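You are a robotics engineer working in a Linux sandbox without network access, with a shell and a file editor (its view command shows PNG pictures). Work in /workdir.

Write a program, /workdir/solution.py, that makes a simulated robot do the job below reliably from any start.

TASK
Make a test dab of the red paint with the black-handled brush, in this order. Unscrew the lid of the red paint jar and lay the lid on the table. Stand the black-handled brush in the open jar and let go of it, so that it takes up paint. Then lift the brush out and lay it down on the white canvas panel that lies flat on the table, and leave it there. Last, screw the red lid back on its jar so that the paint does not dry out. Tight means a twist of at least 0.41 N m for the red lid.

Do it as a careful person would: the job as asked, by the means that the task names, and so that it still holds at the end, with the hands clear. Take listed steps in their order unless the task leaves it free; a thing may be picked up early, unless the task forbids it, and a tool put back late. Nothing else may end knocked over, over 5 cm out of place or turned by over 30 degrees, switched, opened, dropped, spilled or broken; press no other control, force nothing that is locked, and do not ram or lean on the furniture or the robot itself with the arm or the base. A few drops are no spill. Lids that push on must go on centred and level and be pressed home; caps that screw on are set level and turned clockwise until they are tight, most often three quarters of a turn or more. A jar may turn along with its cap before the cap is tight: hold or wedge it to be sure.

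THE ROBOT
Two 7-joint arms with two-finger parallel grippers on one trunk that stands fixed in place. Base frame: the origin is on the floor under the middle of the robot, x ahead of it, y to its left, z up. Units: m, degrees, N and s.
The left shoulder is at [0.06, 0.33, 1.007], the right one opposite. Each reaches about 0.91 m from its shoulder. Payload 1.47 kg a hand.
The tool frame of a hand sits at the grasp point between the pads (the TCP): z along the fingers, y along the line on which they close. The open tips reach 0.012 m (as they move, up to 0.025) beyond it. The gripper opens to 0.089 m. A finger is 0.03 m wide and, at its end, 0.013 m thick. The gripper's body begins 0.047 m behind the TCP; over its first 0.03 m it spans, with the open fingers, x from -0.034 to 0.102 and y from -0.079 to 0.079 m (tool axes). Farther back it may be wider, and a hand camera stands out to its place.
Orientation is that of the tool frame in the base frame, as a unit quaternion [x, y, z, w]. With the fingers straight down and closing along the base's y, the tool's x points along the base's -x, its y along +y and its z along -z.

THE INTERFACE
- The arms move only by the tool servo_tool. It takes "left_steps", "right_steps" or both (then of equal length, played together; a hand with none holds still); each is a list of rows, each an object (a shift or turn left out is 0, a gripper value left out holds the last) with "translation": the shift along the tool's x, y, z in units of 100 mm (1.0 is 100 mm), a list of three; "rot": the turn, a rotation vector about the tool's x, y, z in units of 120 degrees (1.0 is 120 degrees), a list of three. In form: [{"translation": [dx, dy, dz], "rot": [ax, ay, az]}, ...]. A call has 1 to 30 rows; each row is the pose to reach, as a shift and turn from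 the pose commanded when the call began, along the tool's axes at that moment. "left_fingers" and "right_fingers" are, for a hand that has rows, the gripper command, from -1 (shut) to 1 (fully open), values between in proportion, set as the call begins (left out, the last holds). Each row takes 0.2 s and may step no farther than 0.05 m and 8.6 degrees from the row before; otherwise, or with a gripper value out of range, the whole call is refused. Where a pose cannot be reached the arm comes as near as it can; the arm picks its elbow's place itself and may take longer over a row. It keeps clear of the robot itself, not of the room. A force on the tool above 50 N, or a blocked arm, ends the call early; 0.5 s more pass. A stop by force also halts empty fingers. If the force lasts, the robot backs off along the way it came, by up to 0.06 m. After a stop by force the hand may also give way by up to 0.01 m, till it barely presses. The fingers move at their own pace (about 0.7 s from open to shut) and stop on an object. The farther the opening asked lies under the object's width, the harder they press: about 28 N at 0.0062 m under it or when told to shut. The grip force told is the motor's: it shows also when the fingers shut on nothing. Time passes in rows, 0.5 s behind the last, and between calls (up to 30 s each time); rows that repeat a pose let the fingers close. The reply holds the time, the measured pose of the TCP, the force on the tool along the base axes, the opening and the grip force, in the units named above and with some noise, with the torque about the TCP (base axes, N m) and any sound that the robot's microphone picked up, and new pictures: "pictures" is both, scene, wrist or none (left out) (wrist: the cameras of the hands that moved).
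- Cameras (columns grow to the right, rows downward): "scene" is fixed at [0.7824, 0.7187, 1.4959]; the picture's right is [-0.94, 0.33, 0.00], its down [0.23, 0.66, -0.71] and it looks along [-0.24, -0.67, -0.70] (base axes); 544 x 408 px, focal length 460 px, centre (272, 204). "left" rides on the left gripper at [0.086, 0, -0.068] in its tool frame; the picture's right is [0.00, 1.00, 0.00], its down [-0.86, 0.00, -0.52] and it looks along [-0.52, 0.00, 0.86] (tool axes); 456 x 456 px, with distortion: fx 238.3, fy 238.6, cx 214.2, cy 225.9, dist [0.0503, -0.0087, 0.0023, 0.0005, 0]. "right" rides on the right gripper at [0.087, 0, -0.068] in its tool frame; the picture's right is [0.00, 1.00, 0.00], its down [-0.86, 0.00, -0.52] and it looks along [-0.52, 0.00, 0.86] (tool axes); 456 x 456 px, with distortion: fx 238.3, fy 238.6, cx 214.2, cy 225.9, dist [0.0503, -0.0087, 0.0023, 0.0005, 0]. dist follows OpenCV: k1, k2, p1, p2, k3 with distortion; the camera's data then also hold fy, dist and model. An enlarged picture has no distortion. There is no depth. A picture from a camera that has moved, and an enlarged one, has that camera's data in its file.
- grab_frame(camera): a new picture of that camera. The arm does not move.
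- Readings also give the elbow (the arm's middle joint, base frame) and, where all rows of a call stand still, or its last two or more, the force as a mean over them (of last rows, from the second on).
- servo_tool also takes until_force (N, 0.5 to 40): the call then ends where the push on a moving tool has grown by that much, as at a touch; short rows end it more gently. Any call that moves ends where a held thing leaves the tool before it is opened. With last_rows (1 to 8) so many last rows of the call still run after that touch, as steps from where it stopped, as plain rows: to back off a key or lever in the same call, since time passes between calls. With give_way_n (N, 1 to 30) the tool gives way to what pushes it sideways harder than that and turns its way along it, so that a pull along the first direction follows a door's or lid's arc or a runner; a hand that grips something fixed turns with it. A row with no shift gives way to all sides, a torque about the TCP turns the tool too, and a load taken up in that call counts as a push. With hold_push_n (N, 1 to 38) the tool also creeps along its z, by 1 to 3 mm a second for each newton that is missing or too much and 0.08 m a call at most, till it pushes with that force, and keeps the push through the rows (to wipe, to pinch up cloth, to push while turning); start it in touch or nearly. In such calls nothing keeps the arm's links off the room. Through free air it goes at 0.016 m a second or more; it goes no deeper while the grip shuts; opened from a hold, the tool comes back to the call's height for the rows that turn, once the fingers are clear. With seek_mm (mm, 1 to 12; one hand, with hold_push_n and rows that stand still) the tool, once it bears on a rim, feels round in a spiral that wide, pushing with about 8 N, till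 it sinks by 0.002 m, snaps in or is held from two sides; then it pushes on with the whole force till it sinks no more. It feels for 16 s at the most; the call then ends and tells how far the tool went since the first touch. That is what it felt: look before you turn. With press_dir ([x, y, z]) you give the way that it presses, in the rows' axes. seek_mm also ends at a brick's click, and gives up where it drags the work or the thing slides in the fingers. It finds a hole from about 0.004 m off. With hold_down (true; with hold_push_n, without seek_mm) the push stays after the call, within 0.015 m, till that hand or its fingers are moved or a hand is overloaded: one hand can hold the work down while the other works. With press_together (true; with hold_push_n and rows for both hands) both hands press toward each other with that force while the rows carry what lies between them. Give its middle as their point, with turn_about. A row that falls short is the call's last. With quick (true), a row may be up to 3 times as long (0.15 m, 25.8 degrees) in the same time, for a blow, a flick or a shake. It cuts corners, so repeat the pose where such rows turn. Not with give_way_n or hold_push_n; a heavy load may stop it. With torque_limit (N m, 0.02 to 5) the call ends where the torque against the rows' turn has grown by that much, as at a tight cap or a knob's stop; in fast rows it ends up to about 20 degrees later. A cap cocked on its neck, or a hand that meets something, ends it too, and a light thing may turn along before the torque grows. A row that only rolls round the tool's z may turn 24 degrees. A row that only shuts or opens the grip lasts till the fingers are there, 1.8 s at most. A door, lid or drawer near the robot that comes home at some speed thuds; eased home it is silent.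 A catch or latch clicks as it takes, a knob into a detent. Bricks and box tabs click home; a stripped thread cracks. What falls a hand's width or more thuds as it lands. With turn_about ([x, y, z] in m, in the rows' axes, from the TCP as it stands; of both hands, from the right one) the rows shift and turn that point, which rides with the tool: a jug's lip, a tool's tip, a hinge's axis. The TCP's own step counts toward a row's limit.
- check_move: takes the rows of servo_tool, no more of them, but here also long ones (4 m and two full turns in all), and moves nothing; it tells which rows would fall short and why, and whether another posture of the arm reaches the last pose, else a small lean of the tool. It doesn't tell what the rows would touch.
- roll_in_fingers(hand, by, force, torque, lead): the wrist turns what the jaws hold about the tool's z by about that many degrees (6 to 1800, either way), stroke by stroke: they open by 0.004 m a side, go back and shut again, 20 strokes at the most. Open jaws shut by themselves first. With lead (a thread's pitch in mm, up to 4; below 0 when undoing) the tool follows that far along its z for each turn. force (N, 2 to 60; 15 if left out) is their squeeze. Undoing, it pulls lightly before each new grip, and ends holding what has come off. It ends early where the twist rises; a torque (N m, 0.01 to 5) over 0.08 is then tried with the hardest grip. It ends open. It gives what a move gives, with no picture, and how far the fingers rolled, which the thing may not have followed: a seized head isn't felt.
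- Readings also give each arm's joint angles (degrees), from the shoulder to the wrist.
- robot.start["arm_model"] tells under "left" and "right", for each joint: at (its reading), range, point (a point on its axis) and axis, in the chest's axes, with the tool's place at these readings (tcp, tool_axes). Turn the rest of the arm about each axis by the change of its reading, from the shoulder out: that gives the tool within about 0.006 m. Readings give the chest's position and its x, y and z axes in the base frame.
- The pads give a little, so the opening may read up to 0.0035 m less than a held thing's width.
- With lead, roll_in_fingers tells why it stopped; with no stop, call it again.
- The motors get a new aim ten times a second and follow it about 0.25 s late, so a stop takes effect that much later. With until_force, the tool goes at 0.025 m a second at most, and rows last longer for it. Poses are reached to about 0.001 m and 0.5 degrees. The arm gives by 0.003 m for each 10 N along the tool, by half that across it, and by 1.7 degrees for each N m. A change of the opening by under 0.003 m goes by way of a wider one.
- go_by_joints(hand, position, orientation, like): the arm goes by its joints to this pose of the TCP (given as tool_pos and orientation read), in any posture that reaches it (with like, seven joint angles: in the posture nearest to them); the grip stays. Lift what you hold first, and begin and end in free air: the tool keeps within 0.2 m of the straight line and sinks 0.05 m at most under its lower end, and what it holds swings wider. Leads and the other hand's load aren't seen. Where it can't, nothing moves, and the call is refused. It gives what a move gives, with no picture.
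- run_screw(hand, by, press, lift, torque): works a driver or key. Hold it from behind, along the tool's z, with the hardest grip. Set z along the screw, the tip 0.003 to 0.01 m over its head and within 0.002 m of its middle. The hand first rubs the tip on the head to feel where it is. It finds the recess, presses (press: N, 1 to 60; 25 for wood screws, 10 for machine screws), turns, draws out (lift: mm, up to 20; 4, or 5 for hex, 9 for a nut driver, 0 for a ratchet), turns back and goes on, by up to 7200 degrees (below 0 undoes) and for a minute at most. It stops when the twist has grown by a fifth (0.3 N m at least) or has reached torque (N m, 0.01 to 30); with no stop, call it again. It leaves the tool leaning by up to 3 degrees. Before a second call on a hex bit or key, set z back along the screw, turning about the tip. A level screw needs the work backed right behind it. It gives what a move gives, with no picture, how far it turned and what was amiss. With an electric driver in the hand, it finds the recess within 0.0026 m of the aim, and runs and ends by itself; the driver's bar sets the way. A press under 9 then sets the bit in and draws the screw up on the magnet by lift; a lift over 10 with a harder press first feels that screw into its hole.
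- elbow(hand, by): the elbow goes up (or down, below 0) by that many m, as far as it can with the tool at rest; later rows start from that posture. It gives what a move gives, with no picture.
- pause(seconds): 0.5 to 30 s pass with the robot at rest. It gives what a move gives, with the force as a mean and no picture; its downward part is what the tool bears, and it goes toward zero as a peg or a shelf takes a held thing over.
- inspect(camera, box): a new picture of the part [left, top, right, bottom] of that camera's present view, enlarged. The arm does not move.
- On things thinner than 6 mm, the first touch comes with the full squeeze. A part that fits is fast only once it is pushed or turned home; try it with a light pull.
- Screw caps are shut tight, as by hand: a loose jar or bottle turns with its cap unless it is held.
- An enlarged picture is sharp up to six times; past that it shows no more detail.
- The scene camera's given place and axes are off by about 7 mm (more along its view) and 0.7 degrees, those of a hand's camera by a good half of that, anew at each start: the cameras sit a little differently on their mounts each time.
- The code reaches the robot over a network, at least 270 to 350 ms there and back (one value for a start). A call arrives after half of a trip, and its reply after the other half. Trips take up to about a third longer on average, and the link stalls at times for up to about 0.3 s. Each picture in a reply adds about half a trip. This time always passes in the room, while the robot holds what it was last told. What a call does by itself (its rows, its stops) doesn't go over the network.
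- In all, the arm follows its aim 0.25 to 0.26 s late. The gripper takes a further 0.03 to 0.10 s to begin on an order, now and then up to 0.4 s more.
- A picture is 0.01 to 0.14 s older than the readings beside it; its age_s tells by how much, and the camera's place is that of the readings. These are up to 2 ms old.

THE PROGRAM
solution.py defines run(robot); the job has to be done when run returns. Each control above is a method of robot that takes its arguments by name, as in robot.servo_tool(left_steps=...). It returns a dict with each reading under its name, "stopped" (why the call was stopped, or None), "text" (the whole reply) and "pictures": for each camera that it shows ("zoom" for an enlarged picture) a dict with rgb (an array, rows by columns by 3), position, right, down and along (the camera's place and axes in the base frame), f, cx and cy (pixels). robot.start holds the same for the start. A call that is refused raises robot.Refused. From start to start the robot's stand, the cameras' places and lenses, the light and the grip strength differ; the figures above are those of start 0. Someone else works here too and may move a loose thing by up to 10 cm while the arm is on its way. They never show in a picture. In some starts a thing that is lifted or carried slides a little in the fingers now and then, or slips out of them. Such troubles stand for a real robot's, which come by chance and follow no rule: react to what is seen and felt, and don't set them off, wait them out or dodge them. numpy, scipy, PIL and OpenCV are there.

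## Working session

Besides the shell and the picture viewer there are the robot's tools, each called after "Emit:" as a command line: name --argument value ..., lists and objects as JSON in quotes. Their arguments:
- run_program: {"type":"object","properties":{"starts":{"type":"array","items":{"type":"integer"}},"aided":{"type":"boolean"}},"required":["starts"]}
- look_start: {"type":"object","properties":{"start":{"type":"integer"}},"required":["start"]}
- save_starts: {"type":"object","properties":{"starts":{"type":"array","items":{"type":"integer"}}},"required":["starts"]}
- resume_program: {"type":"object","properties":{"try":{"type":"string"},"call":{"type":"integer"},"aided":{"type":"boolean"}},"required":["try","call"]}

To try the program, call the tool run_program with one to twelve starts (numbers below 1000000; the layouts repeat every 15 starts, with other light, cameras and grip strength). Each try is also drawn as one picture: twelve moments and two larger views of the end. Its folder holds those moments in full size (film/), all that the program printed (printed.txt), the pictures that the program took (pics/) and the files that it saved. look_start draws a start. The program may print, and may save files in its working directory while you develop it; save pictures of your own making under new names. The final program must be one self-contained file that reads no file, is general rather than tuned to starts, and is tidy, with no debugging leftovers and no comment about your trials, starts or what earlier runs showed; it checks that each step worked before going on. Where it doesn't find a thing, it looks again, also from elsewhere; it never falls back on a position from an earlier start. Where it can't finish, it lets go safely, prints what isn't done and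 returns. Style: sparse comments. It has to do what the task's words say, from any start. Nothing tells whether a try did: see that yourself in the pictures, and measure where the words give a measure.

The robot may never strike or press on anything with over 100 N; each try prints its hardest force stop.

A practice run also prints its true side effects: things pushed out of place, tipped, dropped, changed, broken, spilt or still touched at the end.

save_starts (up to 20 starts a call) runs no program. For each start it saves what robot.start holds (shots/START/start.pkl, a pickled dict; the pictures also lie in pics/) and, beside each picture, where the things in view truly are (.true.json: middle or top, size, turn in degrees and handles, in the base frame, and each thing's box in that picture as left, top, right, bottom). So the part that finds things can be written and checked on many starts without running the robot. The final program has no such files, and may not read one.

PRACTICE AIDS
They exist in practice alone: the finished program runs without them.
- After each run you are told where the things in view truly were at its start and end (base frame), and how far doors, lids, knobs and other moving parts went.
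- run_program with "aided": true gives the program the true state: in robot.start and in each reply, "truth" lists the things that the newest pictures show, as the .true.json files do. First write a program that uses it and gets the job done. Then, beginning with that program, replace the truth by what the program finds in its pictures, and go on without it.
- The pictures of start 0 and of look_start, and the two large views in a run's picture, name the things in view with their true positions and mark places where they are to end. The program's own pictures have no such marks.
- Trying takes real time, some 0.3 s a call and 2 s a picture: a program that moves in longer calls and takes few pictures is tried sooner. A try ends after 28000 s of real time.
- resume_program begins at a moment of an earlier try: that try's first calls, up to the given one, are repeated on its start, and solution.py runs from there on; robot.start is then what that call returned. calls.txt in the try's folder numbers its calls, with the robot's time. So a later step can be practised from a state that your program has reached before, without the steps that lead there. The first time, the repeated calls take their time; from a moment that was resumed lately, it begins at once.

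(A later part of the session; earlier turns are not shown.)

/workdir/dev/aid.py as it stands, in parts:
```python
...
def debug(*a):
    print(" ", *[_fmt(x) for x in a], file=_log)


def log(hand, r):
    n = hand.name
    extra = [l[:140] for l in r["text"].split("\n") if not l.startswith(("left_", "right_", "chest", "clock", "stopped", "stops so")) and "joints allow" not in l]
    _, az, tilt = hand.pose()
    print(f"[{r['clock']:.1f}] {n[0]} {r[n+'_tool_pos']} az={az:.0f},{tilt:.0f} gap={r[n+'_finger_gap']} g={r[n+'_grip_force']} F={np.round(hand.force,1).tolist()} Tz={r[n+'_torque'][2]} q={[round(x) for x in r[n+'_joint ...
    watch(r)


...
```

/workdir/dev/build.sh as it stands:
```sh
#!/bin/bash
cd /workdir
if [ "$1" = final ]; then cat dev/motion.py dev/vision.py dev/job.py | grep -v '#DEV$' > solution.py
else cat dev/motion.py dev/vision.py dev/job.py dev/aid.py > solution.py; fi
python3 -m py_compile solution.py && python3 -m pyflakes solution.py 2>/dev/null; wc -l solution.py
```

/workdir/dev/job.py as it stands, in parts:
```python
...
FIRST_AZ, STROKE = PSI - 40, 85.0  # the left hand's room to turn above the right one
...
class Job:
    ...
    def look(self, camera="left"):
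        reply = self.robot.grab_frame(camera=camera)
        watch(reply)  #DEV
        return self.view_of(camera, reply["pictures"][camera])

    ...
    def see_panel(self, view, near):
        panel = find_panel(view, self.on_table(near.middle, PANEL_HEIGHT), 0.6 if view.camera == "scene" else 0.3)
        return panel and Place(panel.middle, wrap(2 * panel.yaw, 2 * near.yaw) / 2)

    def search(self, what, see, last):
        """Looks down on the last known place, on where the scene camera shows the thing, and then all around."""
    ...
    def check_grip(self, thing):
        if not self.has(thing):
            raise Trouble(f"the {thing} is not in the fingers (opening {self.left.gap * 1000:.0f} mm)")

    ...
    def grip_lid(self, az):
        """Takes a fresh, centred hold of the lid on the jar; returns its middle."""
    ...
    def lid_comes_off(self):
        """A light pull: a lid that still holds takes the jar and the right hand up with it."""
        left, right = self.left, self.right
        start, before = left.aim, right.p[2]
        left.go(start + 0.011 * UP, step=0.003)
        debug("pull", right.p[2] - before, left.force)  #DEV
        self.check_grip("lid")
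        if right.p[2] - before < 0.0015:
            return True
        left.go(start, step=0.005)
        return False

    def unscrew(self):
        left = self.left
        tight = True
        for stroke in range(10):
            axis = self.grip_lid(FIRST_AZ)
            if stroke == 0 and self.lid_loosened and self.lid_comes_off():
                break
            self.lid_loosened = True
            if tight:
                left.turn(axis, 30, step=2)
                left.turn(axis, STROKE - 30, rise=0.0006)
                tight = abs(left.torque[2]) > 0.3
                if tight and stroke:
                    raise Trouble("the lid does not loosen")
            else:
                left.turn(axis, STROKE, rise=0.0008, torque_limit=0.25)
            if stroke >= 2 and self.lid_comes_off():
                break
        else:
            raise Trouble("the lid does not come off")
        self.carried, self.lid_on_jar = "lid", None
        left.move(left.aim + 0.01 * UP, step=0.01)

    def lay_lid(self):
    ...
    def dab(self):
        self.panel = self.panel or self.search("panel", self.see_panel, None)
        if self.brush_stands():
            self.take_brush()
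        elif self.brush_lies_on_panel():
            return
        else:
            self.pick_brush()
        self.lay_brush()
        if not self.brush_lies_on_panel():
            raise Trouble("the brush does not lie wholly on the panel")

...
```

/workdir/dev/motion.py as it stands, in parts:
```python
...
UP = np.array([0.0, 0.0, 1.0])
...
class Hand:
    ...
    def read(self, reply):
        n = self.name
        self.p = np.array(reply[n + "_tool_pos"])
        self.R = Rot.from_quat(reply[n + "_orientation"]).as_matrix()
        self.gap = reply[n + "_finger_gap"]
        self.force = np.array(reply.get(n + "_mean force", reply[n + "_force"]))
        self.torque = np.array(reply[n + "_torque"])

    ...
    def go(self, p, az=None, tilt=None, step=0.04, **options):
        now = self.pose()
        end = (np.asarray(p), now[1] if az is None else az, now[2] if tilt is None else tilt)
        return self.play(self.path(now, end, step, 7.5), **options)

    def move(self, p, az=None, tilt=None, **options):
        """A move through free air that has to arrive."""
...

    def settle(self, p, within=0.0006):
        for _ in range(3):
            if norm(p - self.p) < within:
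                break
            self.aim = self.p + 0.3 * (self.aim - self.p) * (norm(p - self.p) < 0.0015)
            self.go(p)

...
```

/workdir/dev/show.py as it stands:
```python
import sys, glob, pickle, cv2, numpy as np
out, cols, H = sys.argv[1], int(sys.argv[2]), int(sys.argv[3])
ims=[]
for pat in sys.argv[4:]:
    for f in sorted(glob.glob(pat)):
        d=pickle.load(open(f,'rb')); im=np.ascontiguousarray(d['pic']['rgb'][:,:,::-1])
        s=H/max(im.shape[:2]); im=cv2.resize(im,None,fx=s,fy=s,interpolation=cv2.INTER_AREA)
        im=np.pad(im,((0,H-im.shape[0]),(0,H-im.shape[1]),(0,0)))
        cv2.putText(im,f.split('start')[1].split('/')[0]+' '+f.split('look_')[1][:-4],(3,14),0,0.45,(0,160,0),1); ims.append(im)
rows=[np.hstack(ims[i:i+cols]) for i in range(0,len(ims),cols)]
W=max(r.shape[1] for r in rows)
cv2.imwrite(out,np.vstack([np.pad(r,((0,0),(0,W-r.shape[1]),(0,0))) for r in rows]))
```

```bash
cd /workdir; cp solution.py tmp/solution_v1_dev.py; n=$(grep -n "TROUBLE" runs/017_start25/log.txt | head -1 | cut -d: -f1); sed -n "$((n-14)),$((n+75))p" runs/017_start25/log.txt | cut -c1-175 | sed 's/ q=\[[^]]*\]//'
```

```text
  <019 left lid_above_jar>
  <020 left lid_above_jar-z>
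  lid on jar [0.6496, 0.0462, 0.8105] 1.0
[92.7] l [0.6537, 0.0477, 0.8396] az=35,14 gap=0.0703 g=0.0 F=[-0.5, 0.5, -0.2] Tz=0.02  
[94.2] l [0.6541, 0.0479, 0.8272] az=35,14 gap=0.0703 g=0.1 F=[-0.2, -0.4, -0.9] Tz=0.02  
[95.2] l [0.6536, 0.0486, 0.8273] az=35,14 gap=0.0703 g=0.0 F=[-0.1, 0.1, 0.2] Tz=-0.01  
[97.0] l [0.6535, 0.0486, 0.8277] az=35,14 gap=0.0571 g=28.4 F=[0.1, -0.1, 0.2] Tz=-0.01  
[100.2] l [0.6465, 0.0499, 0.8287] az=120,14 gap=0.0571 g=27.7 F=[-1.6, 1.0, 0.0] Tz=-0.01  
[102.4] l [0.6465, 0.0486, 0.8387] az=120,14 gap=0.0571 g=27.8 F=[0.0, -2.1, -1.8] Tz=0.0  
  pull 0.0002 [0.0, -2.1, -1.8]
[103.6] l [0.6464, 0.0508, 0.8434] az=120,14 gap=0.0571 g=27.6 F=[2.1, -1.8, -9.1] Tz=0.0  
[104.7] l [0.6473, 0.0509, 0.8466] az=120,14 gap=0.0571 g=28.1 F=[3.4, -1.8, -12.2] Tz=0.05  
  spot [0.5479, 0.1303, 0.7504] 0.0854
[106.8] l [0.6009, 0.1011, 0.8611] az=95,14 gap=0.0002 g=22.6 F=[0.4, 1.0, 0.2] Tz=0.01 row 7 (left hand): the held thing left the tool; the co
  TROUBLE open_jar the left hand did not arrive (stopped in row 7 (left hand): the held thing left the tool; the commanded pose is now the measured one)
[108.1] l [0.5995, 0.1005, 0.8597] az=95,14 gap=0.0002 g=22.1 F=[0.0, 0.3, 0.1] Tz=-0.03  
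[109.5] l [0.5996, 0.1005, 0.8597] az=95,14 gap=0.0301 g=0.0 F=[-0.3, -0.0, -0.1] Tz=0.02  
[110.5] l [0.6, 0.0998, 0.8694] az=95,14 gap=0.0301 g=0.0 F=[-0.2, -0.1, 0.0] Tz=0.01  
[112.1] r [0.6423, 0.04, 0.7768] az=75,-70 gap=0.0887 g=0.1 F=[-0.3, 0.1, 0.8] Tz=0.01  
[114.2] r [0.6235, -0.0292, 0.8008] az=75,-70 gap=0.0887 g=0.0 F=[-0.3, -1.0, -0.6] Tz=0.01  
[116.4] r [0.6078, -0.0868, 0.9521] az=75,-70 gap=0.0887 g=0.0 F=[-0.8, -0.1, -0.1] Tz=0.03  
[119.3] r [0.404, -0.4905, 1.0506] az=90,0 gap=0.0887 g=0.1 F=[0.1, -0.1, -0.1] Tz=0.01  
[121.2] l [0.651, 0.0537, 0.8739] az=75,14 gap=0.07 g=0.1 F=[-0.6, 0.1, 0.1] Tz=-0.01  
  <021 left look_at_jar>
  <022 left see_jar-z>
  jar? [0.6509, 0.0503, 0.8124] [0.6516, 0.036, 0.8107] 1.0 [0.654, 0.047, 0.8124] 0.3333
  close_in jar ([0.6509, 0.0503, 0.7504], 0) ([0.6516, 0.036, 0.7504], 0)
[123.5] l [0.6518, 0.0384, 0.875] az=75,14 gap=0.07 g=0.1 F=[-0.9, -0.1, 0.4] Tz=0.0  
  <023 left look_at_jar>
  <024 left see_jar-z>
  jar? [0.6516, 0.036, 0.8124] [0.6515, 0.0361, 0.8107] 1.0 [0.6543, 0.0458, 0.8124] 0.3333
  close_in jar ([0.6516, 0.036, 0.7504], 0) ([0.6515, 0.0361, 0.7504], 0)
[127.6] r [0.6146, -0.0998, 0.9554] az=75,-71 gap=0.0887 g=0.1 F=[-0.4, 0.0, 0.5] Tz=0.02  
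[129.8] r [0.6307, -0.0424, 0.8049] az=75,-71 gap=0.0887 g=0.0 F=[0.7, -1.2, 0.1] Tz=0.0  
[130.9] l [0.6518, 0.0389, 0.8747] az=75,14 gap=0.07 g=0.1 F=[-0.1, -0.6, -0.4] Tz=-0.02  
  <025 left look_at_jar>
  <026 left see_jar-z>
  jar? [0.6515, 0.0361, 0.8124] [0.6515, 0.0361, 0.8107] 1.0 [0.6543, 0.0459, 0.8124] 0.3333
  close_in jar ([0.6515, 0.0361, 0.7504], 0) ([0.6515, 0.0361, 0.7504], 0)
[133.2] r [0.6377, -0.0187, 0.7975] az=75,-71 gap=0.0887 g=0.0 F=[0.6, -0.2, -0.3] Tz=-0.04  
[136.1] r [0.6489, 0.0267, 0.782] az=75,-71 gap=0.0887 g=0.0 F=[0.3, -0.1, 0.3] Tz=0.0  
[137.1] r [0.649, 0.0261, 0.7811] az=75,-71 gap=0.0887 g=0.0 F=[0.6, -0.2, -0.4] Tz=0.01  
[139.1] r [0.649, 0.0262, 0.7811] az=75,-71 gap=0.0542 g=27.9 F=[-0.1, 0.4, 0.1] Tz=0.01  
[140.1] l [0.6518, 0.0389, 0.8747] az=75,14 gap=0.07 g=0.0 F=[0.9, -0.4, 0.4] Tz=0.0  
  <027 left look_at_jar>
  <028 left see_jar-z>
  jar? [0.6515, 0.0361, 0.8124] [0.6518, 0.0364, 0.8111] 1.0 [0.6546, 0.0458, 0.8124] 0.3111
  close_in jar ([0.6515, 0.0361, 0.7504], 0) ([0.6518, 0.0364, 0.7504], 0)
[142.3] l [0.6518, 0.0389, 0.8747] az=75,14 gap=0.07 g=0.0 F=[0.5, 0.2, 0.1] Tz=0.04  
[143.5] l [0.6518, 0.0393, 0.8574] az=75,14 gap=0.07 g=0.0 F=[-0.2, -1.3, 0.7] Tz=-0.03  
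  <029 left lid_above_jar>
  <030 left lid_above_jar-z>
  lid on jar [0.652, 0.0364, 0.8112] 1.0
[147.1] l [0.654, 0.0375, 0.8386] az=35,14 gap=0.07 g=0.1 F=[-0.4, 0.7, 0.4] Tz=0.02  
[148.5] l [0.6535, 0.0379, 0.8266] az=35,14 gap=0.07 g=0.0 F=[-0.1, -1.0, 0.8] Tz=0.0  
[149.6] l [0.655, 0.0384, 0.8281] az=35,14 gap=0.07 g=0.1 F=[1.0, -0.1, -0.4] Tz=-0.01  
[150.6] l [0.6556, 0.0394, 0.8282] az=35,14 gap=0.07 g=0.1 F=[0.6, 1.0, 0.1] Tz=-0.01  
[151.7] l [0.6556, 0.0393, 0.8281] az=35,14 gap=0.07 g=0.0 F=[0.4, 0.1, -0.5] Tz=-0.01  
[153.6] l [0.6556, 0.0393, 0.8283] az=35,14 gap=0.0573 g=28.4 F=[-0.1, 0.1, 0.0] Tz=-0.01  
[155.2] l [0.657, 0.0395, 0.8345] az=35,14 gap=0.0569 g=27.7 F=[1.8, 2.2, -10.1] Tz=-0.04  
  pull 0.0064 [1.8, 2.2, -10.1]
[156.8] l [0.6558, 0.0381, 0.8288] az=35,14 gap=0.0577 g=27.5 F=[0.6, 0.8, -3.6] Tz=0.0  
[160.7] l [0.6539, 0.041, 0.8288] az=65,14 gap=0.0577 g=27.6 F=[-2.1, 0.4, 0.0] Tz=-0.06  
[163.1] l [0.65, 0.0404, 0.829] az=120,14 gap=0.0577 g=28.0 F=[-2.4, 1.2, 1.1] Tz=-0.01  
[164.3] l [0.65, 0.0405, 0.8287] az=120,14 gap=0.0703 g=0.0 F=[-0.8, 0.2, 0.6] Tz=-0.03  
[167.0] l [0.6543, 0.0404, 0.8581] az=75,14 gap=0.0703 g=0.0 F=[-0.1, 0.2, -0.3] Tz=0.0  
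  <031 left lid_above_jar>
  <032 left lid_above_jar-z>
  lid on jar [0.6523, 0.0364, 0.8114] 1.0
[170.6] l [0.6563, 0.0377, 0.84] az=35,14 gap=0.0703 g=0.1 F=[0.5, -0.4, -0.1] Tz=0.01  
[172.0] l [0.6558, 0.0395, 0.8278] az=35,14 gap=0.0703 g=0.0 F=[-0.2, -0.4, 1.4] Tz=0.01  
[173.2] l [0.6564, 0.0386, 0.8284] az=35,14 gap=0.0703 g=0.0 F=[0.2, 0.8, -0.1] Tz=0.05  
[174.2] l [0.6563, 0.0387, 0.8283] az=35,14 gap=0.0703 g=0.0 F=[0.1, -0.5, 0.8] Tz=0.01  
[176.0] l [0.6555, 0.0385, 0.8282] az=35,14 gap=0.0576 g=27.6 F=[0.0, 0.3, 0.3] Tz=-0.01  
[179.3] l [0.6504, 0.0397, 0.8299] az=120,14 gap=0.0576 g=27.0 F=[-1.2, 0.8, 0.0] Tz=0.02  
[180.5] l [0.6509, 0.0397, 0.8297] az=120,14 gap=0.0701 g=0.0 F=[-0.4, 0.2, -0.0] Tz=0.03  
[183.0] l [0.6539, 0.0406, 0.8591] az=75,14 gap=0.0701 g=0.2 F=[0.7, -0.1, 0.5] Tz=0.01  
  <033 left lid_above_jar>
  <034 left lid_above_jar-z>
  lid on jar [0.6522, 0.0361, 0.8114] 1.0
[186.5] l [0.656, 0.0378, 0.8394] az=35,14 gap=0.0701 g=0.0 F=[-0.5, 0.6, -0.1] Tz=-0.01  
[188.0] l [0.6561, 0.0385, 0.8285] az=35,14 gap=0.0701 g=0.0 F=[-0.1, 0.3, -0.4] Tz=-0.02  
[189.9] l [0.6558, 0.0385, 0.8288] az=35,14 gap=0.0573 g=27.5 F=[-0.2, 0.2, 0.4] Tz=0.02  
[193.2] l [0.6511, 0.0387, 0.831] az=120,14 gap=0.0573 g=27.1 F=[0.3, 0.0, -0.2] Tz=-0.03  
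[194.8] l [0.6508, 0.0389, 0.8404] az=120,14 gap=0.0573 g=28.0 F=[-0.2, -0.2, -0.2] Tz=-0.03  
  pull 0.0 [-0.2, -0.2, -0.2]
[196.1] l [0.6506, 0.0401, 0.8513] az=120,14 gap=0.0573 g=27.1 F=[0.6, -0.4, -0.2] Tz=-0.03  
  spot [0.5488, 0.1164, 0.7504] 0.0854
[198.7] l [0.5519, 0.1203, 0.8503] az=75,14 gap=0.0573 g=27.3 F=[0.0, 0.2, 0.2] Tz=0.0  
[200.6] l [0.5504, 0.121, 0.7856] az=75,14 gap=0.0573 g=26.5 F=[0.9, 0.1, -0.6] Tz=0.02  
```

View /workdir/runs/017_start25/film.png

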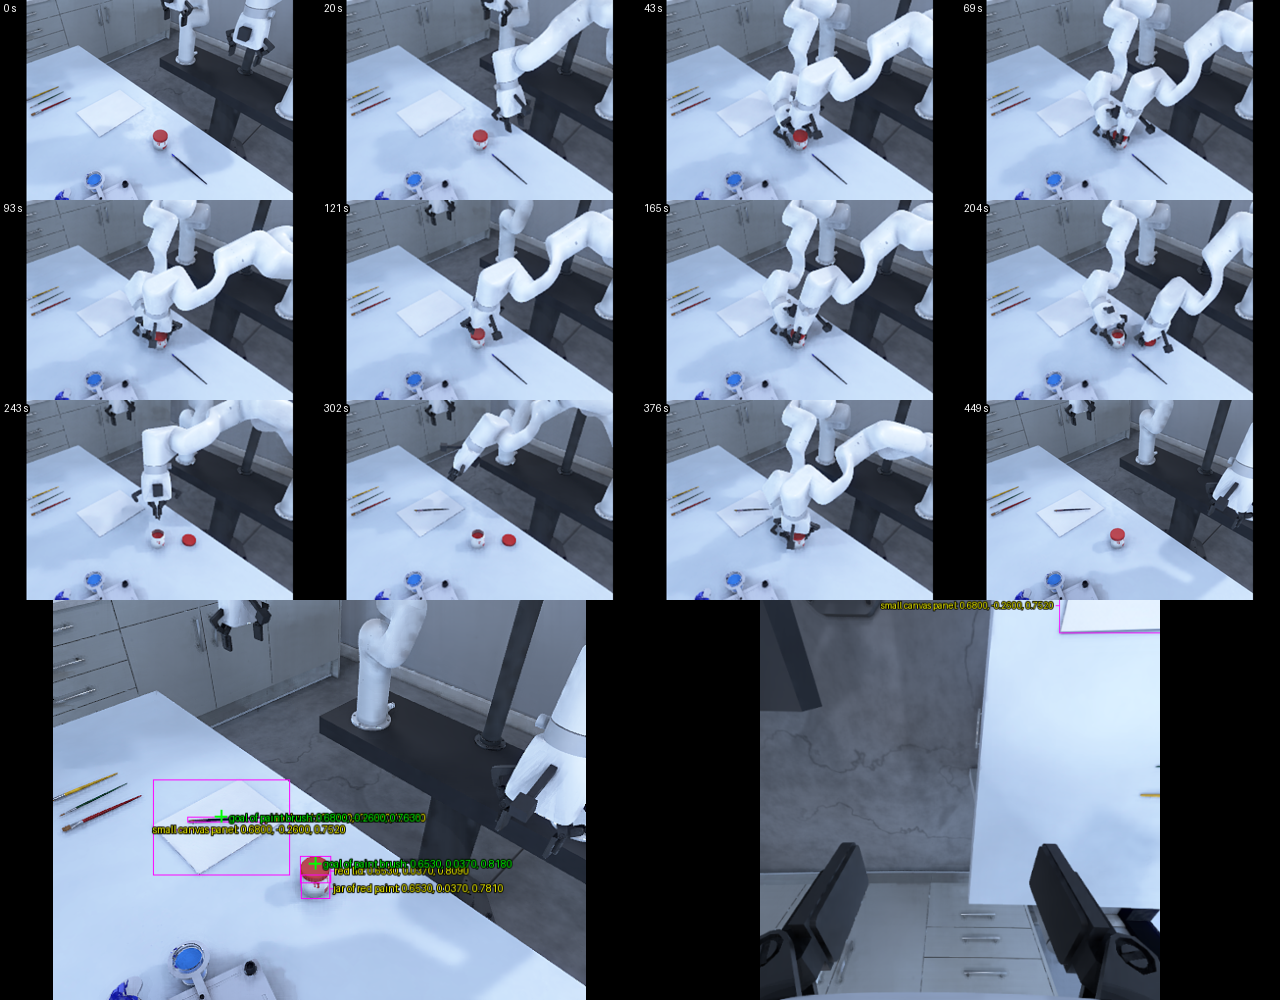

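```bash
cd /workdir && n=$(grep -n "TROUBLE" runs/017_start25/log.txt | head -1 | cut -d: -f1); sed -n "28,$((n-10))p" runs/017_start25/log.txt | cut -c1-175 | sed 's/ q=\[[^]]*\]//' | grep -v "^  <\|jar?"; grep -h "pull" runs/017_start*/log.txt | tr '\n' ' '; python3 dev/show.py tmp/a.png 5 320 'runs/017_start25/look_01[2-9]*-z.pkl' 'runs/017_start25/look_02[0-2]*-z.pkl'
```

```text
  close_in jar ([0.6514, 0.052, 0.7397], 0) ([0.6501, 0.0497, 0.7504], 0)
[34.4] r [0.6138, -0.0867, 0.9554] az=75,-71 gap=0.0889 g=0.1 F=[0.8, -0.3, 0.4] Tz=-0.04  
[36.7] r [0.6302, -0.0291, 0.8066] az=75,-71 gap=0.0889 g=0.0 F=[-0.1, -0.4, -0.1] Tz=0.01  
[37.7] l [0.6517, 0.0543, 0.8764] az=75,14 gap=0.0703 g=0.1 F=[0.6, -0.6, 0.1] Tz=0.01  
  close_in jar ([0.6501, 0.0497, 0.7504], 0) ([0.6502, 0.0497, 0.7504], 0)
[40.2] r [0.6369, -0.0048, 0.7976] az=75,-71 gap=0.0889 g=0.1 F=[-0.2, -0.4, 0.1] Tz=-0.01  
[43.0] r [0.6469, 0.0419, 0.7797] az=75,-71 gap=0.0889 g=0.1 F=[-0.6, 0.1, -0.2] Tz=0.01  
[44.1] r [0.6485, 0.0379, 0.7813] az=75,-71 gap=0.0889 g=0.0 F=[0.4, 0.1, 0.3] Tz=-0.01  
[45.1] r [0.6463, 0.0403, 0.7809] az=75,-71 gap=0.0889 g=0.0 F=[0.4, 0.4, -0.8] Tz=-0.01  
[46.2] r [0.6476, 0.039, 0.7811] az=75,-71 gap=0.0889 g=0.1 F=[-0.2, 0.6, -0.6] Tz=0.01  
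[48.1] r [0.6479, 0.0393, 0.7814] az=75,-71 gap=0.0545 g=28.2 F=[0.0, 0.4, 0.0] Tz=-0.03  
[49.2] l [0.6519, 0.0541, 0.8765] az=75,14 gap=0.0703 g=0.0 F=[0.7, 0.3, 0.5] Tz=-0.04  
  close_in jar ([0.6502, 0.0497, 0.7504], 0) ([0.6509, 0.0503, 0.7504], 0)
[51.4] l [0.6519, 0.0541, 0.8765] az=75,14 gap=0.0703 g=0.0 F=[-0.1, -0.2, 0.2] Tz=0.0  
[52.6] l [0.6526, 0.0538, 0.8568] az=75,14 gap=0.0703 g=0.0 F=[0.5, 0.1, -0.2] Tz=0.01  
  lid on jar [0.6513, 0.0501, 0.8092] 1.0
[56.1] l [0.6555, 0.053, 0.8381] az=35,14 gap=0.0703 g=0.1 F=[-0.7, -0.1, 0.5] Tz=-0.02  
[57.6] l [0.6558, 0.0531, 0.826] az=35,14 gap=0.0703 g=0.1 F=[0.5, -0.3, -0.1] Tz=0.02  
[58.6] l [0.655, 0.052, 0.8257] az=35,14 gap=0.0703 g=0.1 F=[0.4, -0.5, 0.0] Tz=0.01  
[59.7] l [0.6551, 0.0521, 0.8257] az=35,14 gap=0.0703 g=0.2 F=[0.0, -0.1, -0.1] Tz=-0.02  
[60.7] l [0.6544, 0.053, 0.8267] az=35,14 gap=0.0703 g=0.2 F=[0.1, -0.4, 0.3] Tz=-0.01  
[62.5] l [0.6545, 0.053, 0.8271] az=35,14 gap=0.0577 g=28.1 F=[-0.0, 0.1, -0.0] Tz=0.02  
[66.3] l [0.6511, 0.0527, 0.8276] az=65,14 gap=0.0577 g=27.1 F=[-2.6, -2.5, 3.8] Tz=-0.48  
[68.8] l [0.6476, 0.0524, 0.8277] az=120,14 gap=0.0573 g=28.3 F=[-1.7, -4.4, 2.2] Tz=-0.11  
[70.9] l [0.6474, 0.0528, 0.8276] az=120,14 gap=0.0703 g=0.0 F=[-0.1, -0.7, 0.3] Tz=0.03  
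[73.3] l [0.6521, 0.0545, 0.857] az=75,14 gap=0.0703 g=0.1 F=[-0.1, -0.2, -0.1] Tz=0.02  
  lid on jar [0.65, 0.0469, 0.8107] 1.0
[76.9] l [0.652, 0.0497, 0.8408] az=35,14 gap=0.0703 g=0.1 F=[0.2, 0.5, 1.0] Tz=0.02  
[78.4] l [0.6524, 0.0506, 0.8276] az=35,14 gap=0.0703 g=0.0 F=[-0.9, -0.7, -0.3] Tz=-0.03  
[79.4] l [0.6537, 0.0492, 0.8283] az=35,14 gap=0.0703 g=0.1 F=[0.2, 0.3, 0.6] Tz=0.01  
[80.5] l [0.6538, 0.0493, 0.8281] az=35,14 gap=0.0703 g=0.0 F=[-0.1, 0.9, -0.6] Tz=0.02  
[82.2] l [0.6537, 0.0492, 0.8277] az=35,14 gap=0.0576 g=28.2 F=[0.4, -0.2, 0.1] Tz=0.01  
[85.5] l [0.6472, 0.0502, 0.8284] az=120,14 gap=0.0576 g=27.9 F=[-2.8, 1.1, -1.8] Tz=-0.02  
[86.7] l [0.6489, 0.0498, 0.8303] az=120,14 gap=0.0703 g=0.0 F=[-0.2, 1.1, -0.2] Tz=0.06  
[89.2] l [0.6511, 0.0511, 0.8584] az=75,14 gap=0.0703 g=0.1 F=[-0.5, 0.7, -0.7] Tz=-0.01  
  lid on jar [0.6496, 0.0462, 0.8105] 1.0
[92.7] l [0.6537, 0.0477, 0.8396] az=35,14 gap=0.0703 g=0.0 F=[-0.5, 0.5, -0.2] Tz=0.02  
[94.2] l [0.6541, 0.0479, 0.8272] az=35,14 gap=0.0703 g=0.1 F=[-0.2, -0.4, -0.9] Tz=0.02  
  pull 0.0056 [0.5, 3.5, -10.0]   pull 0.0 [0.5, -0.2, -0.7]   pull 0.0058 [-0.8, 1.8, -7.4]   pull -0.0003 [-0.8, -0.5, -1.2]   pull 0.0061 [1.1, 1.8, -13.2]   pull -0.0001 [0.6, -0.1, 0.3]   pull 0.0064 [2.0, 2.2, -9.5]   pull 0.0 [0.9, -1.1, 0.2]   pull 0.0065 [1.6, 1.5, -10.2]   pull 0.0 [0.1, 0.6, -0.5]   pull 0.0002 [0.0, -2.1, -1.8]   pull 0.0064 [1.8, 2.2, -10.1]   pull 0.0 [-0.2, -0.2, -0.2]   pull 0.0045 [2.9, 0.4, -6.8]   pull 0.0 [0.2, 0.2, 0.4]   pull 0.0065 [0.7, 1.8, -9.4]   pull 0.0 [-0.5, -0.1, -0.3]   pull 0.005 [1.2, 0.6, -10.6]   pull 0.0 [0.2, 1.1, -0.4]   pull 0.0048 [4.7, -1.0, -6.9]   pull 0.0 [-1.2, -1.0, 0.0]   pull 0.0065 [5.1, 0.3, -9.7]   pull 0.0 [0.8, 0.2, 0.2]   pull 0.0058 [0.9, 1.5,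 -10.7]   pull 0.0 [-0.2, -0.2, 0.6] 
```

View /workdir/tmp/a.png

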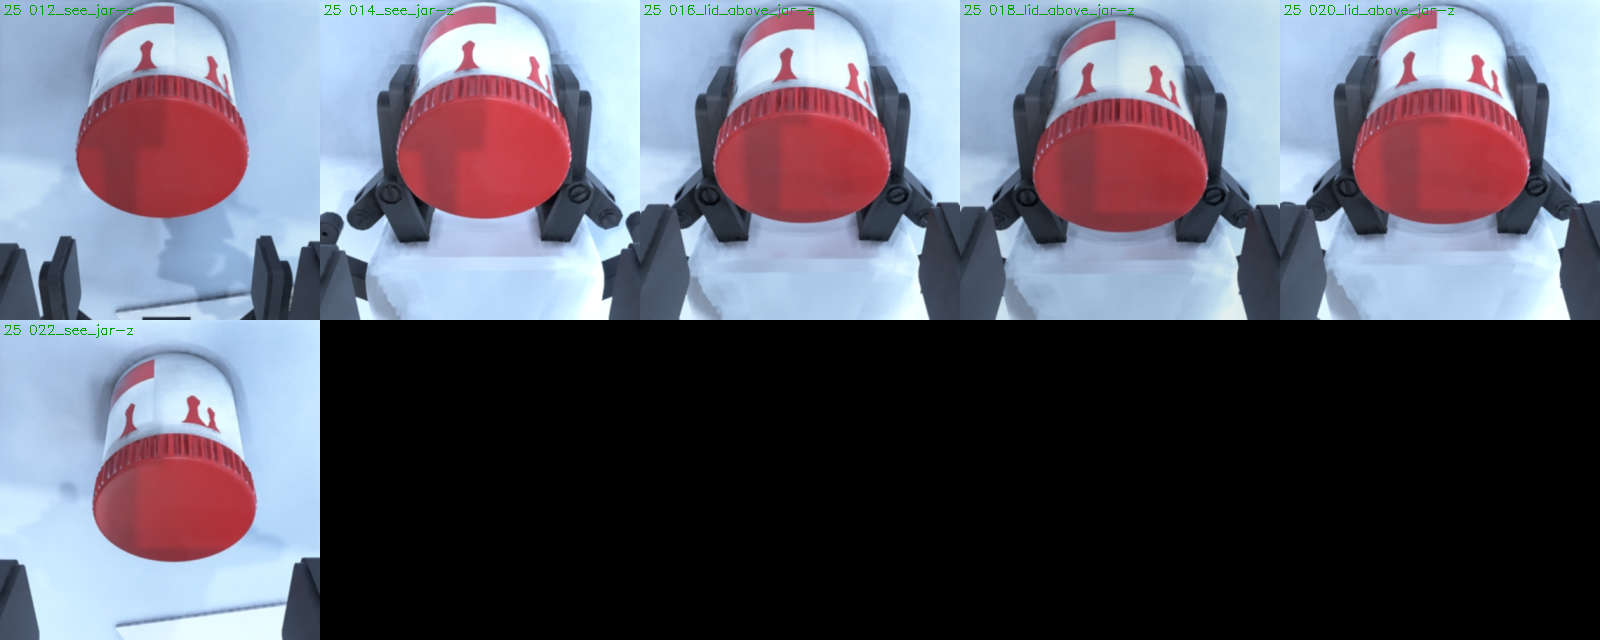

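```bash
cd /workdir && cat > dev/sum.py <<'E'
import sys,glob,re,ast,numpy as np
for pat in sys.argv[1:]:
  for f in sorted(glob.glob(f'runs/{pat}/log.txt'),key=lambda s:int(re.search(r'start(\d+)',s).group(1))):
    L=open(f).read().split('\n')
    g=lambda k:[l.strip()[len(k):].strip() for l in L if l.strip().startswith(k)]
    nums=lambda s:[float(x) for x in re.findall(r'-?\d+\.?\d*(?:e-\d+)?',s)]
    o=f.split('/')[1].split('start')[1].rjust(4)
    o+=' fing '+'/'.join(f"{nums(x)[-1]:.2f}" for x in g('fingers'))+' tab '+'/'.join(f"{(nums(x)[0]-.75)*1000:+.1f}" for x in g('table'))
    o+=' pull '+'/'.join(f"{nums(x)[0]*1000:.0f}" for x in g('pull'))
    o+=' sag '+','.join(x.replace(' ','>') for x in g('sag'))+' tipz '+'/'.join(f"{nums(x)[2]*1000:.0f}" for x in g('tip ['))
    o+=' stand '+'/'.join(f"{nums(x)[0]:.2f}@{nums(x)[1]:.0f}" for x in g('standing')[:1])
    o+=' in '+'/'.join(f"{min(nums(x))*1000:.0f}" for x in g('inside'))
    o+=' held '+'/'.join("%.0f,%.0f,%.0f s%.2f t%.0f"%(*(np.subtract(nums(x)[3:6],nums(x)[:3])*1000),nums(x)[6],nums(x)[7]) for x in g('lid in hand'))
    o+=' sunk '+'/'.join(f"{nums(x)[2]*1000:.1f}" for x in g('sunk'))+(' SEEK' if any('felt' in l or 'spiral' in l for l in L if l.startswith('[')) else '')
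    t=g('turned'); w=g('twist')
    o+=' turn '+(f"{nums(t[-1])[0]:.0f}" if t else '-')+f" +{len(w)} "+(w[-1] if w else '-')
    o+=f" srch {len(g('search'))}"
    gs=[float(m.group(1)) for l in L for m in [re.search(r' g=([\d.]+)',l)] if m]; o+=f" g {max(gs):.0f}"
    mv=[]
    for x in g('close_in'):
        n=nums(x)
        if len(n)<8: mv.append('MISS:'+x.split()[0])
        elif np.hypot(n[0]-n[4],n[1]-n[5])>0.025: mv.append(f"MOVED:{x.split()[0]}{np.hypot(n[0]-n[4],n[1]-n[5])*1000:.0f}")
    print(o,*mv)
    for x in g('TROUBLE'): print('       !',x[:150])
E
python3 dev/sum.py '017_*'
```

```text
  20 fing 1.00 tab +0.4 pull 6/0 sag 25>26.0,38>38.5 tipz 1 stand 0.68@57 in 44 held -0,-1,-0 s0.88 t-1 sunk 2.7 turn 254 +5 0.6 -0.55 srch 3 g 28
  21 fing 1.00 tab +0.5 pull 6/-0 sag 25>24.0,38>38.0 tipz 3 stand 0.72@64 in 44 held -1,0,1 s0.84 t-0 sunk 1.9 turn 256 +6 0.71 -0.67 srch 3 g 28
  22 fing 1.00 tab +0.3 pull 6/-0 sag 25>26.0,38>38.0 tipz 0 stand 0.72@53 in 44 held -0,-0,0 s0.82 t-0 sunk 2.8 turn 256 +6 0.66 -0.63 srch 4 g 28 MOVED:panel26
  23 fing 1.00 tab +0.3 pull 6/0 sag 25>26.0,38>37.0 tipz 1 stand 0.67@55 in 44 held -1,1,-1 s0.87 t-0 sunk 3.5 turn 255 +5 0.59 -0.61 srch 3 g 28
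  24 fing 1.00 tab +0.3 pull 6/0 sag 25>23.5,38>38.5 tipz 5 stand 0.67@63 in 43 held 0,-1,-1 s0.84 t-1 sunk 3.4 turn 254 +5 0.61 -0.59 srch 6 g 28
  25 fing 1.00 tab +0.4 pull 0/6/0 sag 25>21.5,38>38.5 tipz 9 stand 0.63@56 in 45 held -1,-2,1 s0.83 t-0 sunk 1.6 turn 255 +5 0.67 -0.6 srch 3 g 28
       ! open_jar the left hand did not arrive (stopped in row 7 (left hand): the held thing left the tool; the commanded pose is now the measured one)
  26 fing 1.00 tab +0.2 pull 4/0 sag 25>24.5,38>38.5 tipz 5 stand 0.68@54 in 45 held -1,1,-1 s0.84 t0 sunk 3.2 turn 255 +6 0.66 -0.63 srch 3 g 28 MOVED:panel61
  27 fing 1.00 tab +0.5 pull 6/0 sag 25>None,38>37.5 tipz 4 stand 0.71@60 in 46 held -0,2,-1 s0.87 t0 sunk 2.9 turn 255 +5 0.6 -0.58 srch 3 g 28
  28 fing 1.00 tab +0.3 pull 5/0 sag 25>24.0,38>37.0 tipz 4 stand 0.73@53 in 47 held 0,1,-1 s0.84 t-1 sunk 3.2 turn 255 +6 0.63 -0.64 srch 3 g 28
  29 fing 1.00 tab +0.4 pull 5/0 sag 25>27.0,38>36.5 tipz 0 stand 0.72@57 in 47 held -1,-1,1 s0.86 t-0 sunk 1.9 turn 254 +5 0.59 -0.59 srch 3 g 29
  30 fing 1.00 tab +0.3 pull 6/0 sag 25>25.5,38>37.5 tipz 3 stand 0.65@64 in 46 held 0,0,-0 s0.87 t-1 sunk 2.4 turn 255 +5 0.61 -0.58 srch 3 g 28
  31 fing 1.00 tab +0.4 pull 6/0 sag 25>23.0,38>38.5 tipz 6 stand 0.63@50 in 44 held -0,-0,0 s0.82 t-0 sunk 2.4 turn 256 +5 0.62 -0.6 srch 3 g 28
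```

```bash
cd /workdir && python3 - <<'E'
s=open('dev/job.py').read()
def rep(a,b,n=1):
    global s
    assert s.count(a)==n,(a,s.count(a))
    s=s.replace(a,b)
rep('''        """A light pull: a lid that still holds takes the jar and the right hand up with it."""
        left, right = self.left, self.right
        start, before = left.aim, right.p[2]
        left.go(start + 0.011 * UP, step=0.003)
        debug("pull", right.p[2] - before, left.force)  #DEV
        self.check_grip("lid")
        if right.p[2] - before < 0.0015:
            return True
        left.go(start, step=0.005)
        return False
''','''        """Lifts bit by bit: a lid that still holds pulls on the jar and takes the right hand up with it."""
        left, right = self.left, self.right
        start, before = left.aim, right.p[2]
        for lift in (0.008, 0.015, 0.022):
            left.go(start + lift * UP, step=0.003)
            debug("pull", right.p[2] - before, left.force)  #DEV
            self.check_grip("lid")
            if right.p[2] - before > 0.002 or left.force[2] < -5:
                left.go(start, step=0.004)
                return False
        return True
''')
rep('''        tight = True
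        for stroke in range(10):
            axis = self.grip_lid(FIRST_AZ)
            if stroke == 0 and self.lid_loosened and self.lid_comes_off():
                break
''','''        tight, may_be_free = True, self.lid_loosened
        for stroke in range(10):
            axis = self.grip_lid(FIRST_AZ)
            if stroke == 0 and may_be_free and self.lid_comes_off():
                break
''')
rep("if stroke >= 2 and self.lid_comes_off():","if (may_be_free or stroke >= 2) and self.lid_comes_off():")
rep('''"lid", None
        left.move(left.aim + 0.01 * UP, step=0.01)
''','''"lid", None
''')
rep('''        self.panel = self.panel or self.search("panel", self.see_panel, None)
''','''        self.panel = self.see_panel(self.look("scene"), self.panel or self.jar) or self.search("panel", self.see_panel, self.panel)
''')
open('dev/job.py','w').write(s)
s=open('dev/motion.py').read()
rep("within=0.0006","within=0.0009")
open('dev/motion.py','w').write(s)
E
dev/build.sh
```

```text
1159 solution.py
```

Emit:
run_program --starts '[32,33,34,35,36,37,38,39,40,41,42,43]'

```text
start 32: the program ran to its end; ended at 377 s after 230 calls; force stops 0; side effects: none; picture: runs/018_start32/film.png
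truly, at the start (base frame, m): jar of red paint middle [0.65, 0.1, 0.781], turned -90.0 degrees; paint brush middle [0.65, 0.25, 0.753], turned -90.0 degrees; small canvas panel middle [0.68, -0.21, 0.752], turned -90.0 degrees; red lid middle [0.65, 0.1, 0.809], turned -90.0 degrees
truly, at the end (base frame, m): jar of red paint middle [0.648, 0.099, 0.781], turned -80.0 degrees; paint brush middle [0.677, -0.208, 0.757], turned -39.0 degrees; small canvas panel middle [0.68, -0.211, 0.752], turned -90.0 degrees; red lid middle [0.648, 0.099, 0.809], turned -59.0 degrees
truly, parts that move: black turntable turns from 0 (shut) to 360 (open) degrees: -0 at the start, -0 to -0 on the way, -0 at the end
Done.

start 33: the program ran to its end; ended at 363 s after 220 calls; force stops 0; side effects: none; picture: runs/018_start33/film.png
truly, at the start (base frame, m): jar of red paint middle [0.65, 0.15, 0.781], turned -90.0 degrees; paint brush middle [0.65, 0.3, 0.753], turned -90.0 degrees; small canvas panel middle [0.68, -0.16, 0.752], turned -90.0 degrees; red lid middle [0.65, 0.15, 0.809], turned -90.0 degrees
truly, at the end (base frame, m): jar of red paint middle [0.649, 0.146, 0.781], turned -80.0 degrees; paint brush middle [0.68, -0.158, 0.757], turned -38.0 degrees; small canvas panel middle [0.681, -0.16, 0.752], turned -90.0 degrees; red lid middle [0.649, 0.146, 0.809], turned -60.0 degrees
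truly, parts that move: black turntable turns from 0 (shut) to 360 (open) degrees: -0 at the start, -0 to -0 on the way, -0 at the end
Done.

start 34: the program ran to its end; ended at 360 s after 222 calls; force stops 0; side effects: none; picture: runs/018_start34/film.png
truly, at the start (base frame, m): jar of red paint middle [0.65, 0.05, 0.781], turned -90.0 degrees; paint brush middle [0.65, 0.2, 0.753], turned -90.0 degrees; small canvas panel middle [0.68, -0.26, 0.752], turned -90.0 degrees; red lid middle [0.65, 0.05, 0.809], turned -90.0 degrees
truly, at the end (base frame, m): jar of red paint middle [0.65, 0.046, 0.781], turned -80.0 degrees; paint brush middle [0.675, -0.257, 0.757], turned -39.0 degrees; small canvas panel middle [0.68, -0.26, 0.752], turned -90.0 degrees; red lid middle [0.65, 0.046, 0.809], turned -60.0 degrees
truly, parts that move: black turntable turns from 0 (shut) to 360 (open) degrees: -0 at the start, -0 to -0 on the way, -0 at the end
Done.

start 35: the program ran to its end; ended at 379 s after 231 calls; force stops 0; side effects: none; picture: runs/018_start35/film.png
truly, at the start (base frame, m): jar of red paint middle [0.65, 0.1, 0.781], turned -90.0 degrees; paint brush middle [0.65, 0.25, 0.753], turned -90.0 degrees; small canvas panel middle [0.68, -0.21, 0.752], turned -90.0 degrees; red lid middle [0.65, 0.1, 0.809], turned -90.0 degrees
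truly, at the end (base frame, m): jar of red paint middle [0.649, 0.095, 0.781], turned -80.0 degrees; paint brush middle [0.677, -0.209, 0.757], turned -39.0 degrees; small canvas panel middle [0.68, -0.21, 0.752], turned -90.0 degrees; red lid middle [0.649, 0.095, 0.809], turned -57.0 degrees
truly, parts that move: black turntable turns from 0 (shut) to 360 (open) degrees: -0 at the start, -0 to -0 on the way, -0 at the end
Done.

start 36: the program ran to its end; ended at 364 s after 223 calls; force stops 0; side effects: none; picture: runs/018_start36/film.png
truly, at the start (base frame, m): jar of red paint middle [0.65, 0.15, 0.781], turned -90.0 degrees; paint brush middle [0.65, 0.3, 0.753], turned -90.0 degrees; small canvas panel middle [0.68, -0.16, 0.752], turned -90.0 degrees; red lid middle [0.65, 0.15, 0.809], turned -90.0 degrees
truly, at the end (base frame, m): jar of red paint middle [0.652, 0.145, 0.781], turned -80.0 degrees; paint brush middle [0.68, -0.161, 0.757], turned -39.0 degrees; small canvas panel middle [0.68, -0.16, 0.752], turned -90.0 degrees; red lid middle [0.652, 0.145, 0.809], turned -59.0 degrees
truly, parts that move: black turntable turns from 0 (shut) to 360 (open) degrees: -0 at the start, -0 to -0 on the way, -0 at the end
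Done.

start 37: the program ran to its end; ended at 393 s after 241 calls; force stops 0; side effects: none; picture: runs/018_start37/film.png
truly, at the start (base frame, m): jar of red paint middle [0.65, 0.05, 0.781], turned -90.0 degrees; paint brush middle [0.65, 0.2, 0.753], turned -90.0 degrees; small canvas panel middle [0.68, -0.26, 0.752], turned -90.0 degrees; red lid middle [0.65, 0.05, 0.809], turned -90.0 degrees
truly, at the end (base frame, m): jar of red paint middle [0.651, 0.049, 0.781], turned -80.0 degrees; paint brush middle [0.678, -0.257, 0.757], turned -39.0 degrees; small canvas panel middle [0.68, -0.261, 0.752], turned -90.0 degrees; red lid middle [0.651, 0.049, 0.809], turned -57.0 degrees
truly, parts that move: black turntable turns from 0 (shut) to 360 (open) degrees: -0 at the start, -0 to -0 on the way, -0 at the end
Done.

start 38: the program ran to its end; ended at 389 s after 243 calls; force stops 0; side effects: none; picture: runs/018_start38/film.png
truly, at the start (base frame, m): jar of red paint middle [0.65, 0.1, 0.781], turned -90.0 degrees; paint brush middle [0.65, 0.25, 0.753], turned -90.0 degrees; small canvas panel middle [0.68, -0.21, 0.752], turned -90.0 degrees; red lid middle [0.65, 0.1, 0.809], turned -90.0 degrees
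truly, at the end (base frame, m): jar of red paint middle [0.65, 0.097, 0.781], turned -80.0 degrees; paint brush middle [0.676, -0.21, 0.757], turned -39.0 degrees; small canvas panel middle [0.68, -0.211, 0.752], turned -90.0 degrees; red lid middle [0.65, 0.097, 0.809], turned -60.0 degrees
truly, parts that move: black turntable turns from 0 (shut) to 360 (open) degrees: -0 at the start, -0 to -0 on the way, -0 at the end
Done.

start 39: the program ran to its end; ended at 376 s after 234 calls; force stops 0; side effects: none; picture: runs/018_start39/film.png
truly, at the start (base frame, m): jar of red paint middle [0.65, 0.15, 0.781], turned -90.0 degrees; paint brush middle [0.65, 0.3, 0.753], turned -90.0 degrees; small canvas panel middle [0.68, -0.16, 0.752], turned -90.0 degrees; red lid middle [0.65, 0.15, 0.809], turned -90.0 degrees
truly, at the end (base frame, m): jar of red paint middle [0.652, 0.146, 0.781], turned -80.0 degrees; paint brush middle [0.679, -0.163, 0.757], turned -39.0 degrees; small canvas panel middle [0.68, -0.16, 0.752], turned -90.0 degrees; red lid middle [0.652, 0.146, 0.809], turned -57.0 degrees
truly, parts that move: black turntable turns from 0 (shut) to 360 (open) degrees: -0 at the start, -0 to -0 on the way, -0 at the end
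Done.

start 40: the program ran to its end; ended at 379 s after 246 calls; force stops 0; side effects: none; picture: runs/018_start40/film.png
truly, at the start (base frame, m): jar of red paint middle [0.65, 0.05, 0.781], turned -90.0 degrees; paint brush middle [0.65, 0.2, 0.753], turned -90.0 degrees; small canvas panel middle [0.68, -0.26, 0.752], turned -90.0 degrees; red lid middle [0.65, 0.05, 0.809], turned -90.0 degrees
truly, at the end (base frame, m): jar of red paint middle [0.651, 0.05, 0.781], turned -80.0 degrees; paint brush middle [0.675, -0.258, 0.757], turned -39.0 degrees; small canvas panel middle [0.68, -0.26, 0.752], turned -90.0 degrees; red lid middle [0.651, 0.05, 0.809], turned -56.0 degrees
truly, parts that move: black turntable turns from 0 (shut) to 360 (open) degrees: -0 at the start, -0 to -0 on the way, -0 at the end
Done.

start 41: the program ran to its end; ended at 355 s after 226 calls; force stops 0; side effects: none; picture: runs/018_start41/film.png
truly, at the start (base frame, m): jar of red paint middle [0.65, 0.1, 0.781], turned -90.0 degrees; paint brush middle [0.65, 0.25, 0.753], turned -90.0 degrees; small canvas panel middle [0.68, -0.21, 0.752], turned -90.0 degrees; red lid middle [0.65, 0.1, 0.809], turned -90.0 degrees
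truly, at the end (base frame, m): jar of red paint middle [0.652, 0.095, 0.781], turned -80.0 degrees; paint brush middle [0.678, -0.21, 0.757], turned -39.0 degrees; small canvas panel middle [0.68, -0.21, 0.752], turned -90.0 degrees; red lid middle [0.652, 0.095, 0.809], turned -57.0 degrees
truly, parts that move: black turntable turns from 0 (shut) to 360 (open) degrees: -0 at the start, -0 to -0 on the way, -0 at the end
Done.

start 42: the program ran to its end; ended at 395 s after 238 calls; force stops 0; side effects: none; picture: runs/018_start42/film.png
truly, at the start (base frame, m): jar of red paint middle [0.65, 0.1, 0.781], turned -90.0 degrees; paint brush middle [0.65, 0.25, 0.753], turned -90.0 degrees; small canvas panel middle [0.68, -0.21, 0.752], turned -90.0 degrees; red lid middle [0.65, 0.1, 0.809], turned -90.0 degrees
truly, at the end (base frame, m): jar of red paint middle [0.651, 0.096, 0.781], turned -80.0 degrees; paint brush middle [0.679, -0.21, 0.757], turned -39.0 degrees; small canvas panel middle [0.68, -0.21, 0.752], turned -90.0 degrees; red lid middle [0.651, 0.096, 0.809], turned -58.0 degrees
truly, parts that move: black turntable turns from 0 (shut) to 360 (open) degrees: -0 at the start, -0 to -0 on the way, -0 at the end
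Done.

start 43: the program ran to its end; ended at 360 s after 230 calls; force stops 0; side effects: none; picture: runs/018_start43/film.png
truly, at the start (base frame, m): jar of red paint middle [0.65, 0.1, 0.781], turned -90.0 degrees; paint brush middle [0.65, 0.25, 0.753], turned -90.0 degrees; small canvas panel middle [0.68, -0.21, 0.752], turned -90.0 degrees; red lid middle [0.65, 0.1, 0.809], turned -90.0 degrees
truly, at the end (base frame, m): jar of red paint middle [0.65, 0.094, 0.781], turned -80.0 degrees; paint brush middle [0.679, -0.211, 0.757], turned -39.0 degrees; small canvas panel middle [0.68, -0.21, 0.752], turned -90.0 degrees; red lid middle [0.65, 0.094, 0.809], turned -58.0 degrees
truly, parts that move: black turntable turns from 0 (shut) to 360 (open) degrees: -0 at the start, -0 to -0 on the way, -0 at the end
Done.
```

```bash
cd /workdir && python3 dev/sum.py '018_*'
```

```text
  32 fing 1.00 tab +0.4 pull 5/0/0/0 sag 25>26.5,38>38.5 tipz 1 stand 0.67@59 in 46 held 0,0,-0 s0.86 t-1 sunk 2.4 turn 255 +6 0.67 -0.65 srch 3 g 28
  33 fing 1.00 tab +0.3 pull 4/0/0/0 sag 25>23.5,38>38.0 tipz 7 stand 0.67@62 in 46 held -0,-1,-5 s0.83 t-0 sunk 2.1 turn 254 +6 0.63 -0.66 srch 3 g 28
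  34 fing 1.00 tab +0.3 pull 5/0/0/0 sag 25>24.5,38>37.5 tipz 3 stand 0.72@50 in 42 held 0,0,-1 s0.83 t0 sunk 3.0 turn 255 +6 0.65 -0.65 srch 3 g 28
  35 fing 1.00 tab +0.4 pull 4/0/0/0 sag 25>26.0,38>39.0 tipz 3 stand 0.68@57 in 45 held 0,-1,0 s0.84 t-1 sunk 1.8 turn 255 +5 0.59 -0.61 srch 4 g 28
  36 fing 1.00 tab +0.4 pull 5/-0/-0/-0 sag 25>None,38>38.0 tipz 1 stand 0.68@59 in 46 held -1,0,-0 s0.86 t-1 sunk 2.2 turn 255 +6 0.71 -0.68 srch 3 g 28
  37 fing 1.00 tab +0.3 pull 3/0/0/0 sag 25>26.0,38>37.5 tipz 4 stand 0.63@53 in 46 held -1,-1,-0 s0.83 t0 sunk 2.4 turn 256 +5 0.61 -0.62 srch 3 g 28
  38 fing 1.00 tab +0.3 pull 4/0/0/0 sag 25>26.5,38>38.0 tipz 1 stand 0.68@57 in 44 held 1,-1,-1 s0.86 t-1 sunk 3.2 turn 256 +6 0.67 -0.63 srch 3 g 29
  39 fing 1.00 tab +0.4 pull 4/0/0/0 sag 25>23.5,38>38.0 tipz 5 stand 0.69@61 in 42 held -1,-1,0 s0.86 t-0 sunk 2.4 turn 255 +5 0.6 -0.62 srch 3 g 28
  40 fing 1.00 tab +0.4 pull 4/0/0/0 sag 25>25.0,38>38.5 tipz 4 stand 0.66@52 in 45 held 0,-1,-1 s0.84 t-1 sunk 2.8 turn 255 +5 0.61 -0.63 srch 4 g 29
  41 fing 1.00 tab +0.3 pull 4/0/0/0 sag 25>None,38>39.0 tipz 4 stand 0.66@53 in 44 held -0,0,1 s0.84 t-1 sunk 1.4 turn 255 +5 0.6 -0.63 srch 3 g 28
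  42 fing 1.00 tab +0.3 pull 4/-0/-0/-0 sag 25>None,38>38.5 tipz 1 stand 0.66@56 in 46 held 1,-1,-0 s0.87 t-1 sunk 2.8 turn 255 +6 0.61 -0.65 srch 3 g 28
  43 fing 1.00 tab +0.3 pull 5/0/0/0 sag 25>23.0,38>37.0 tipz 6 stand 0.69@53 in 44 held -1,0,1 s0.86 t-1 sunk 1.7 turn 256 +5 0.59 -0.57 srch 3 g 28
```

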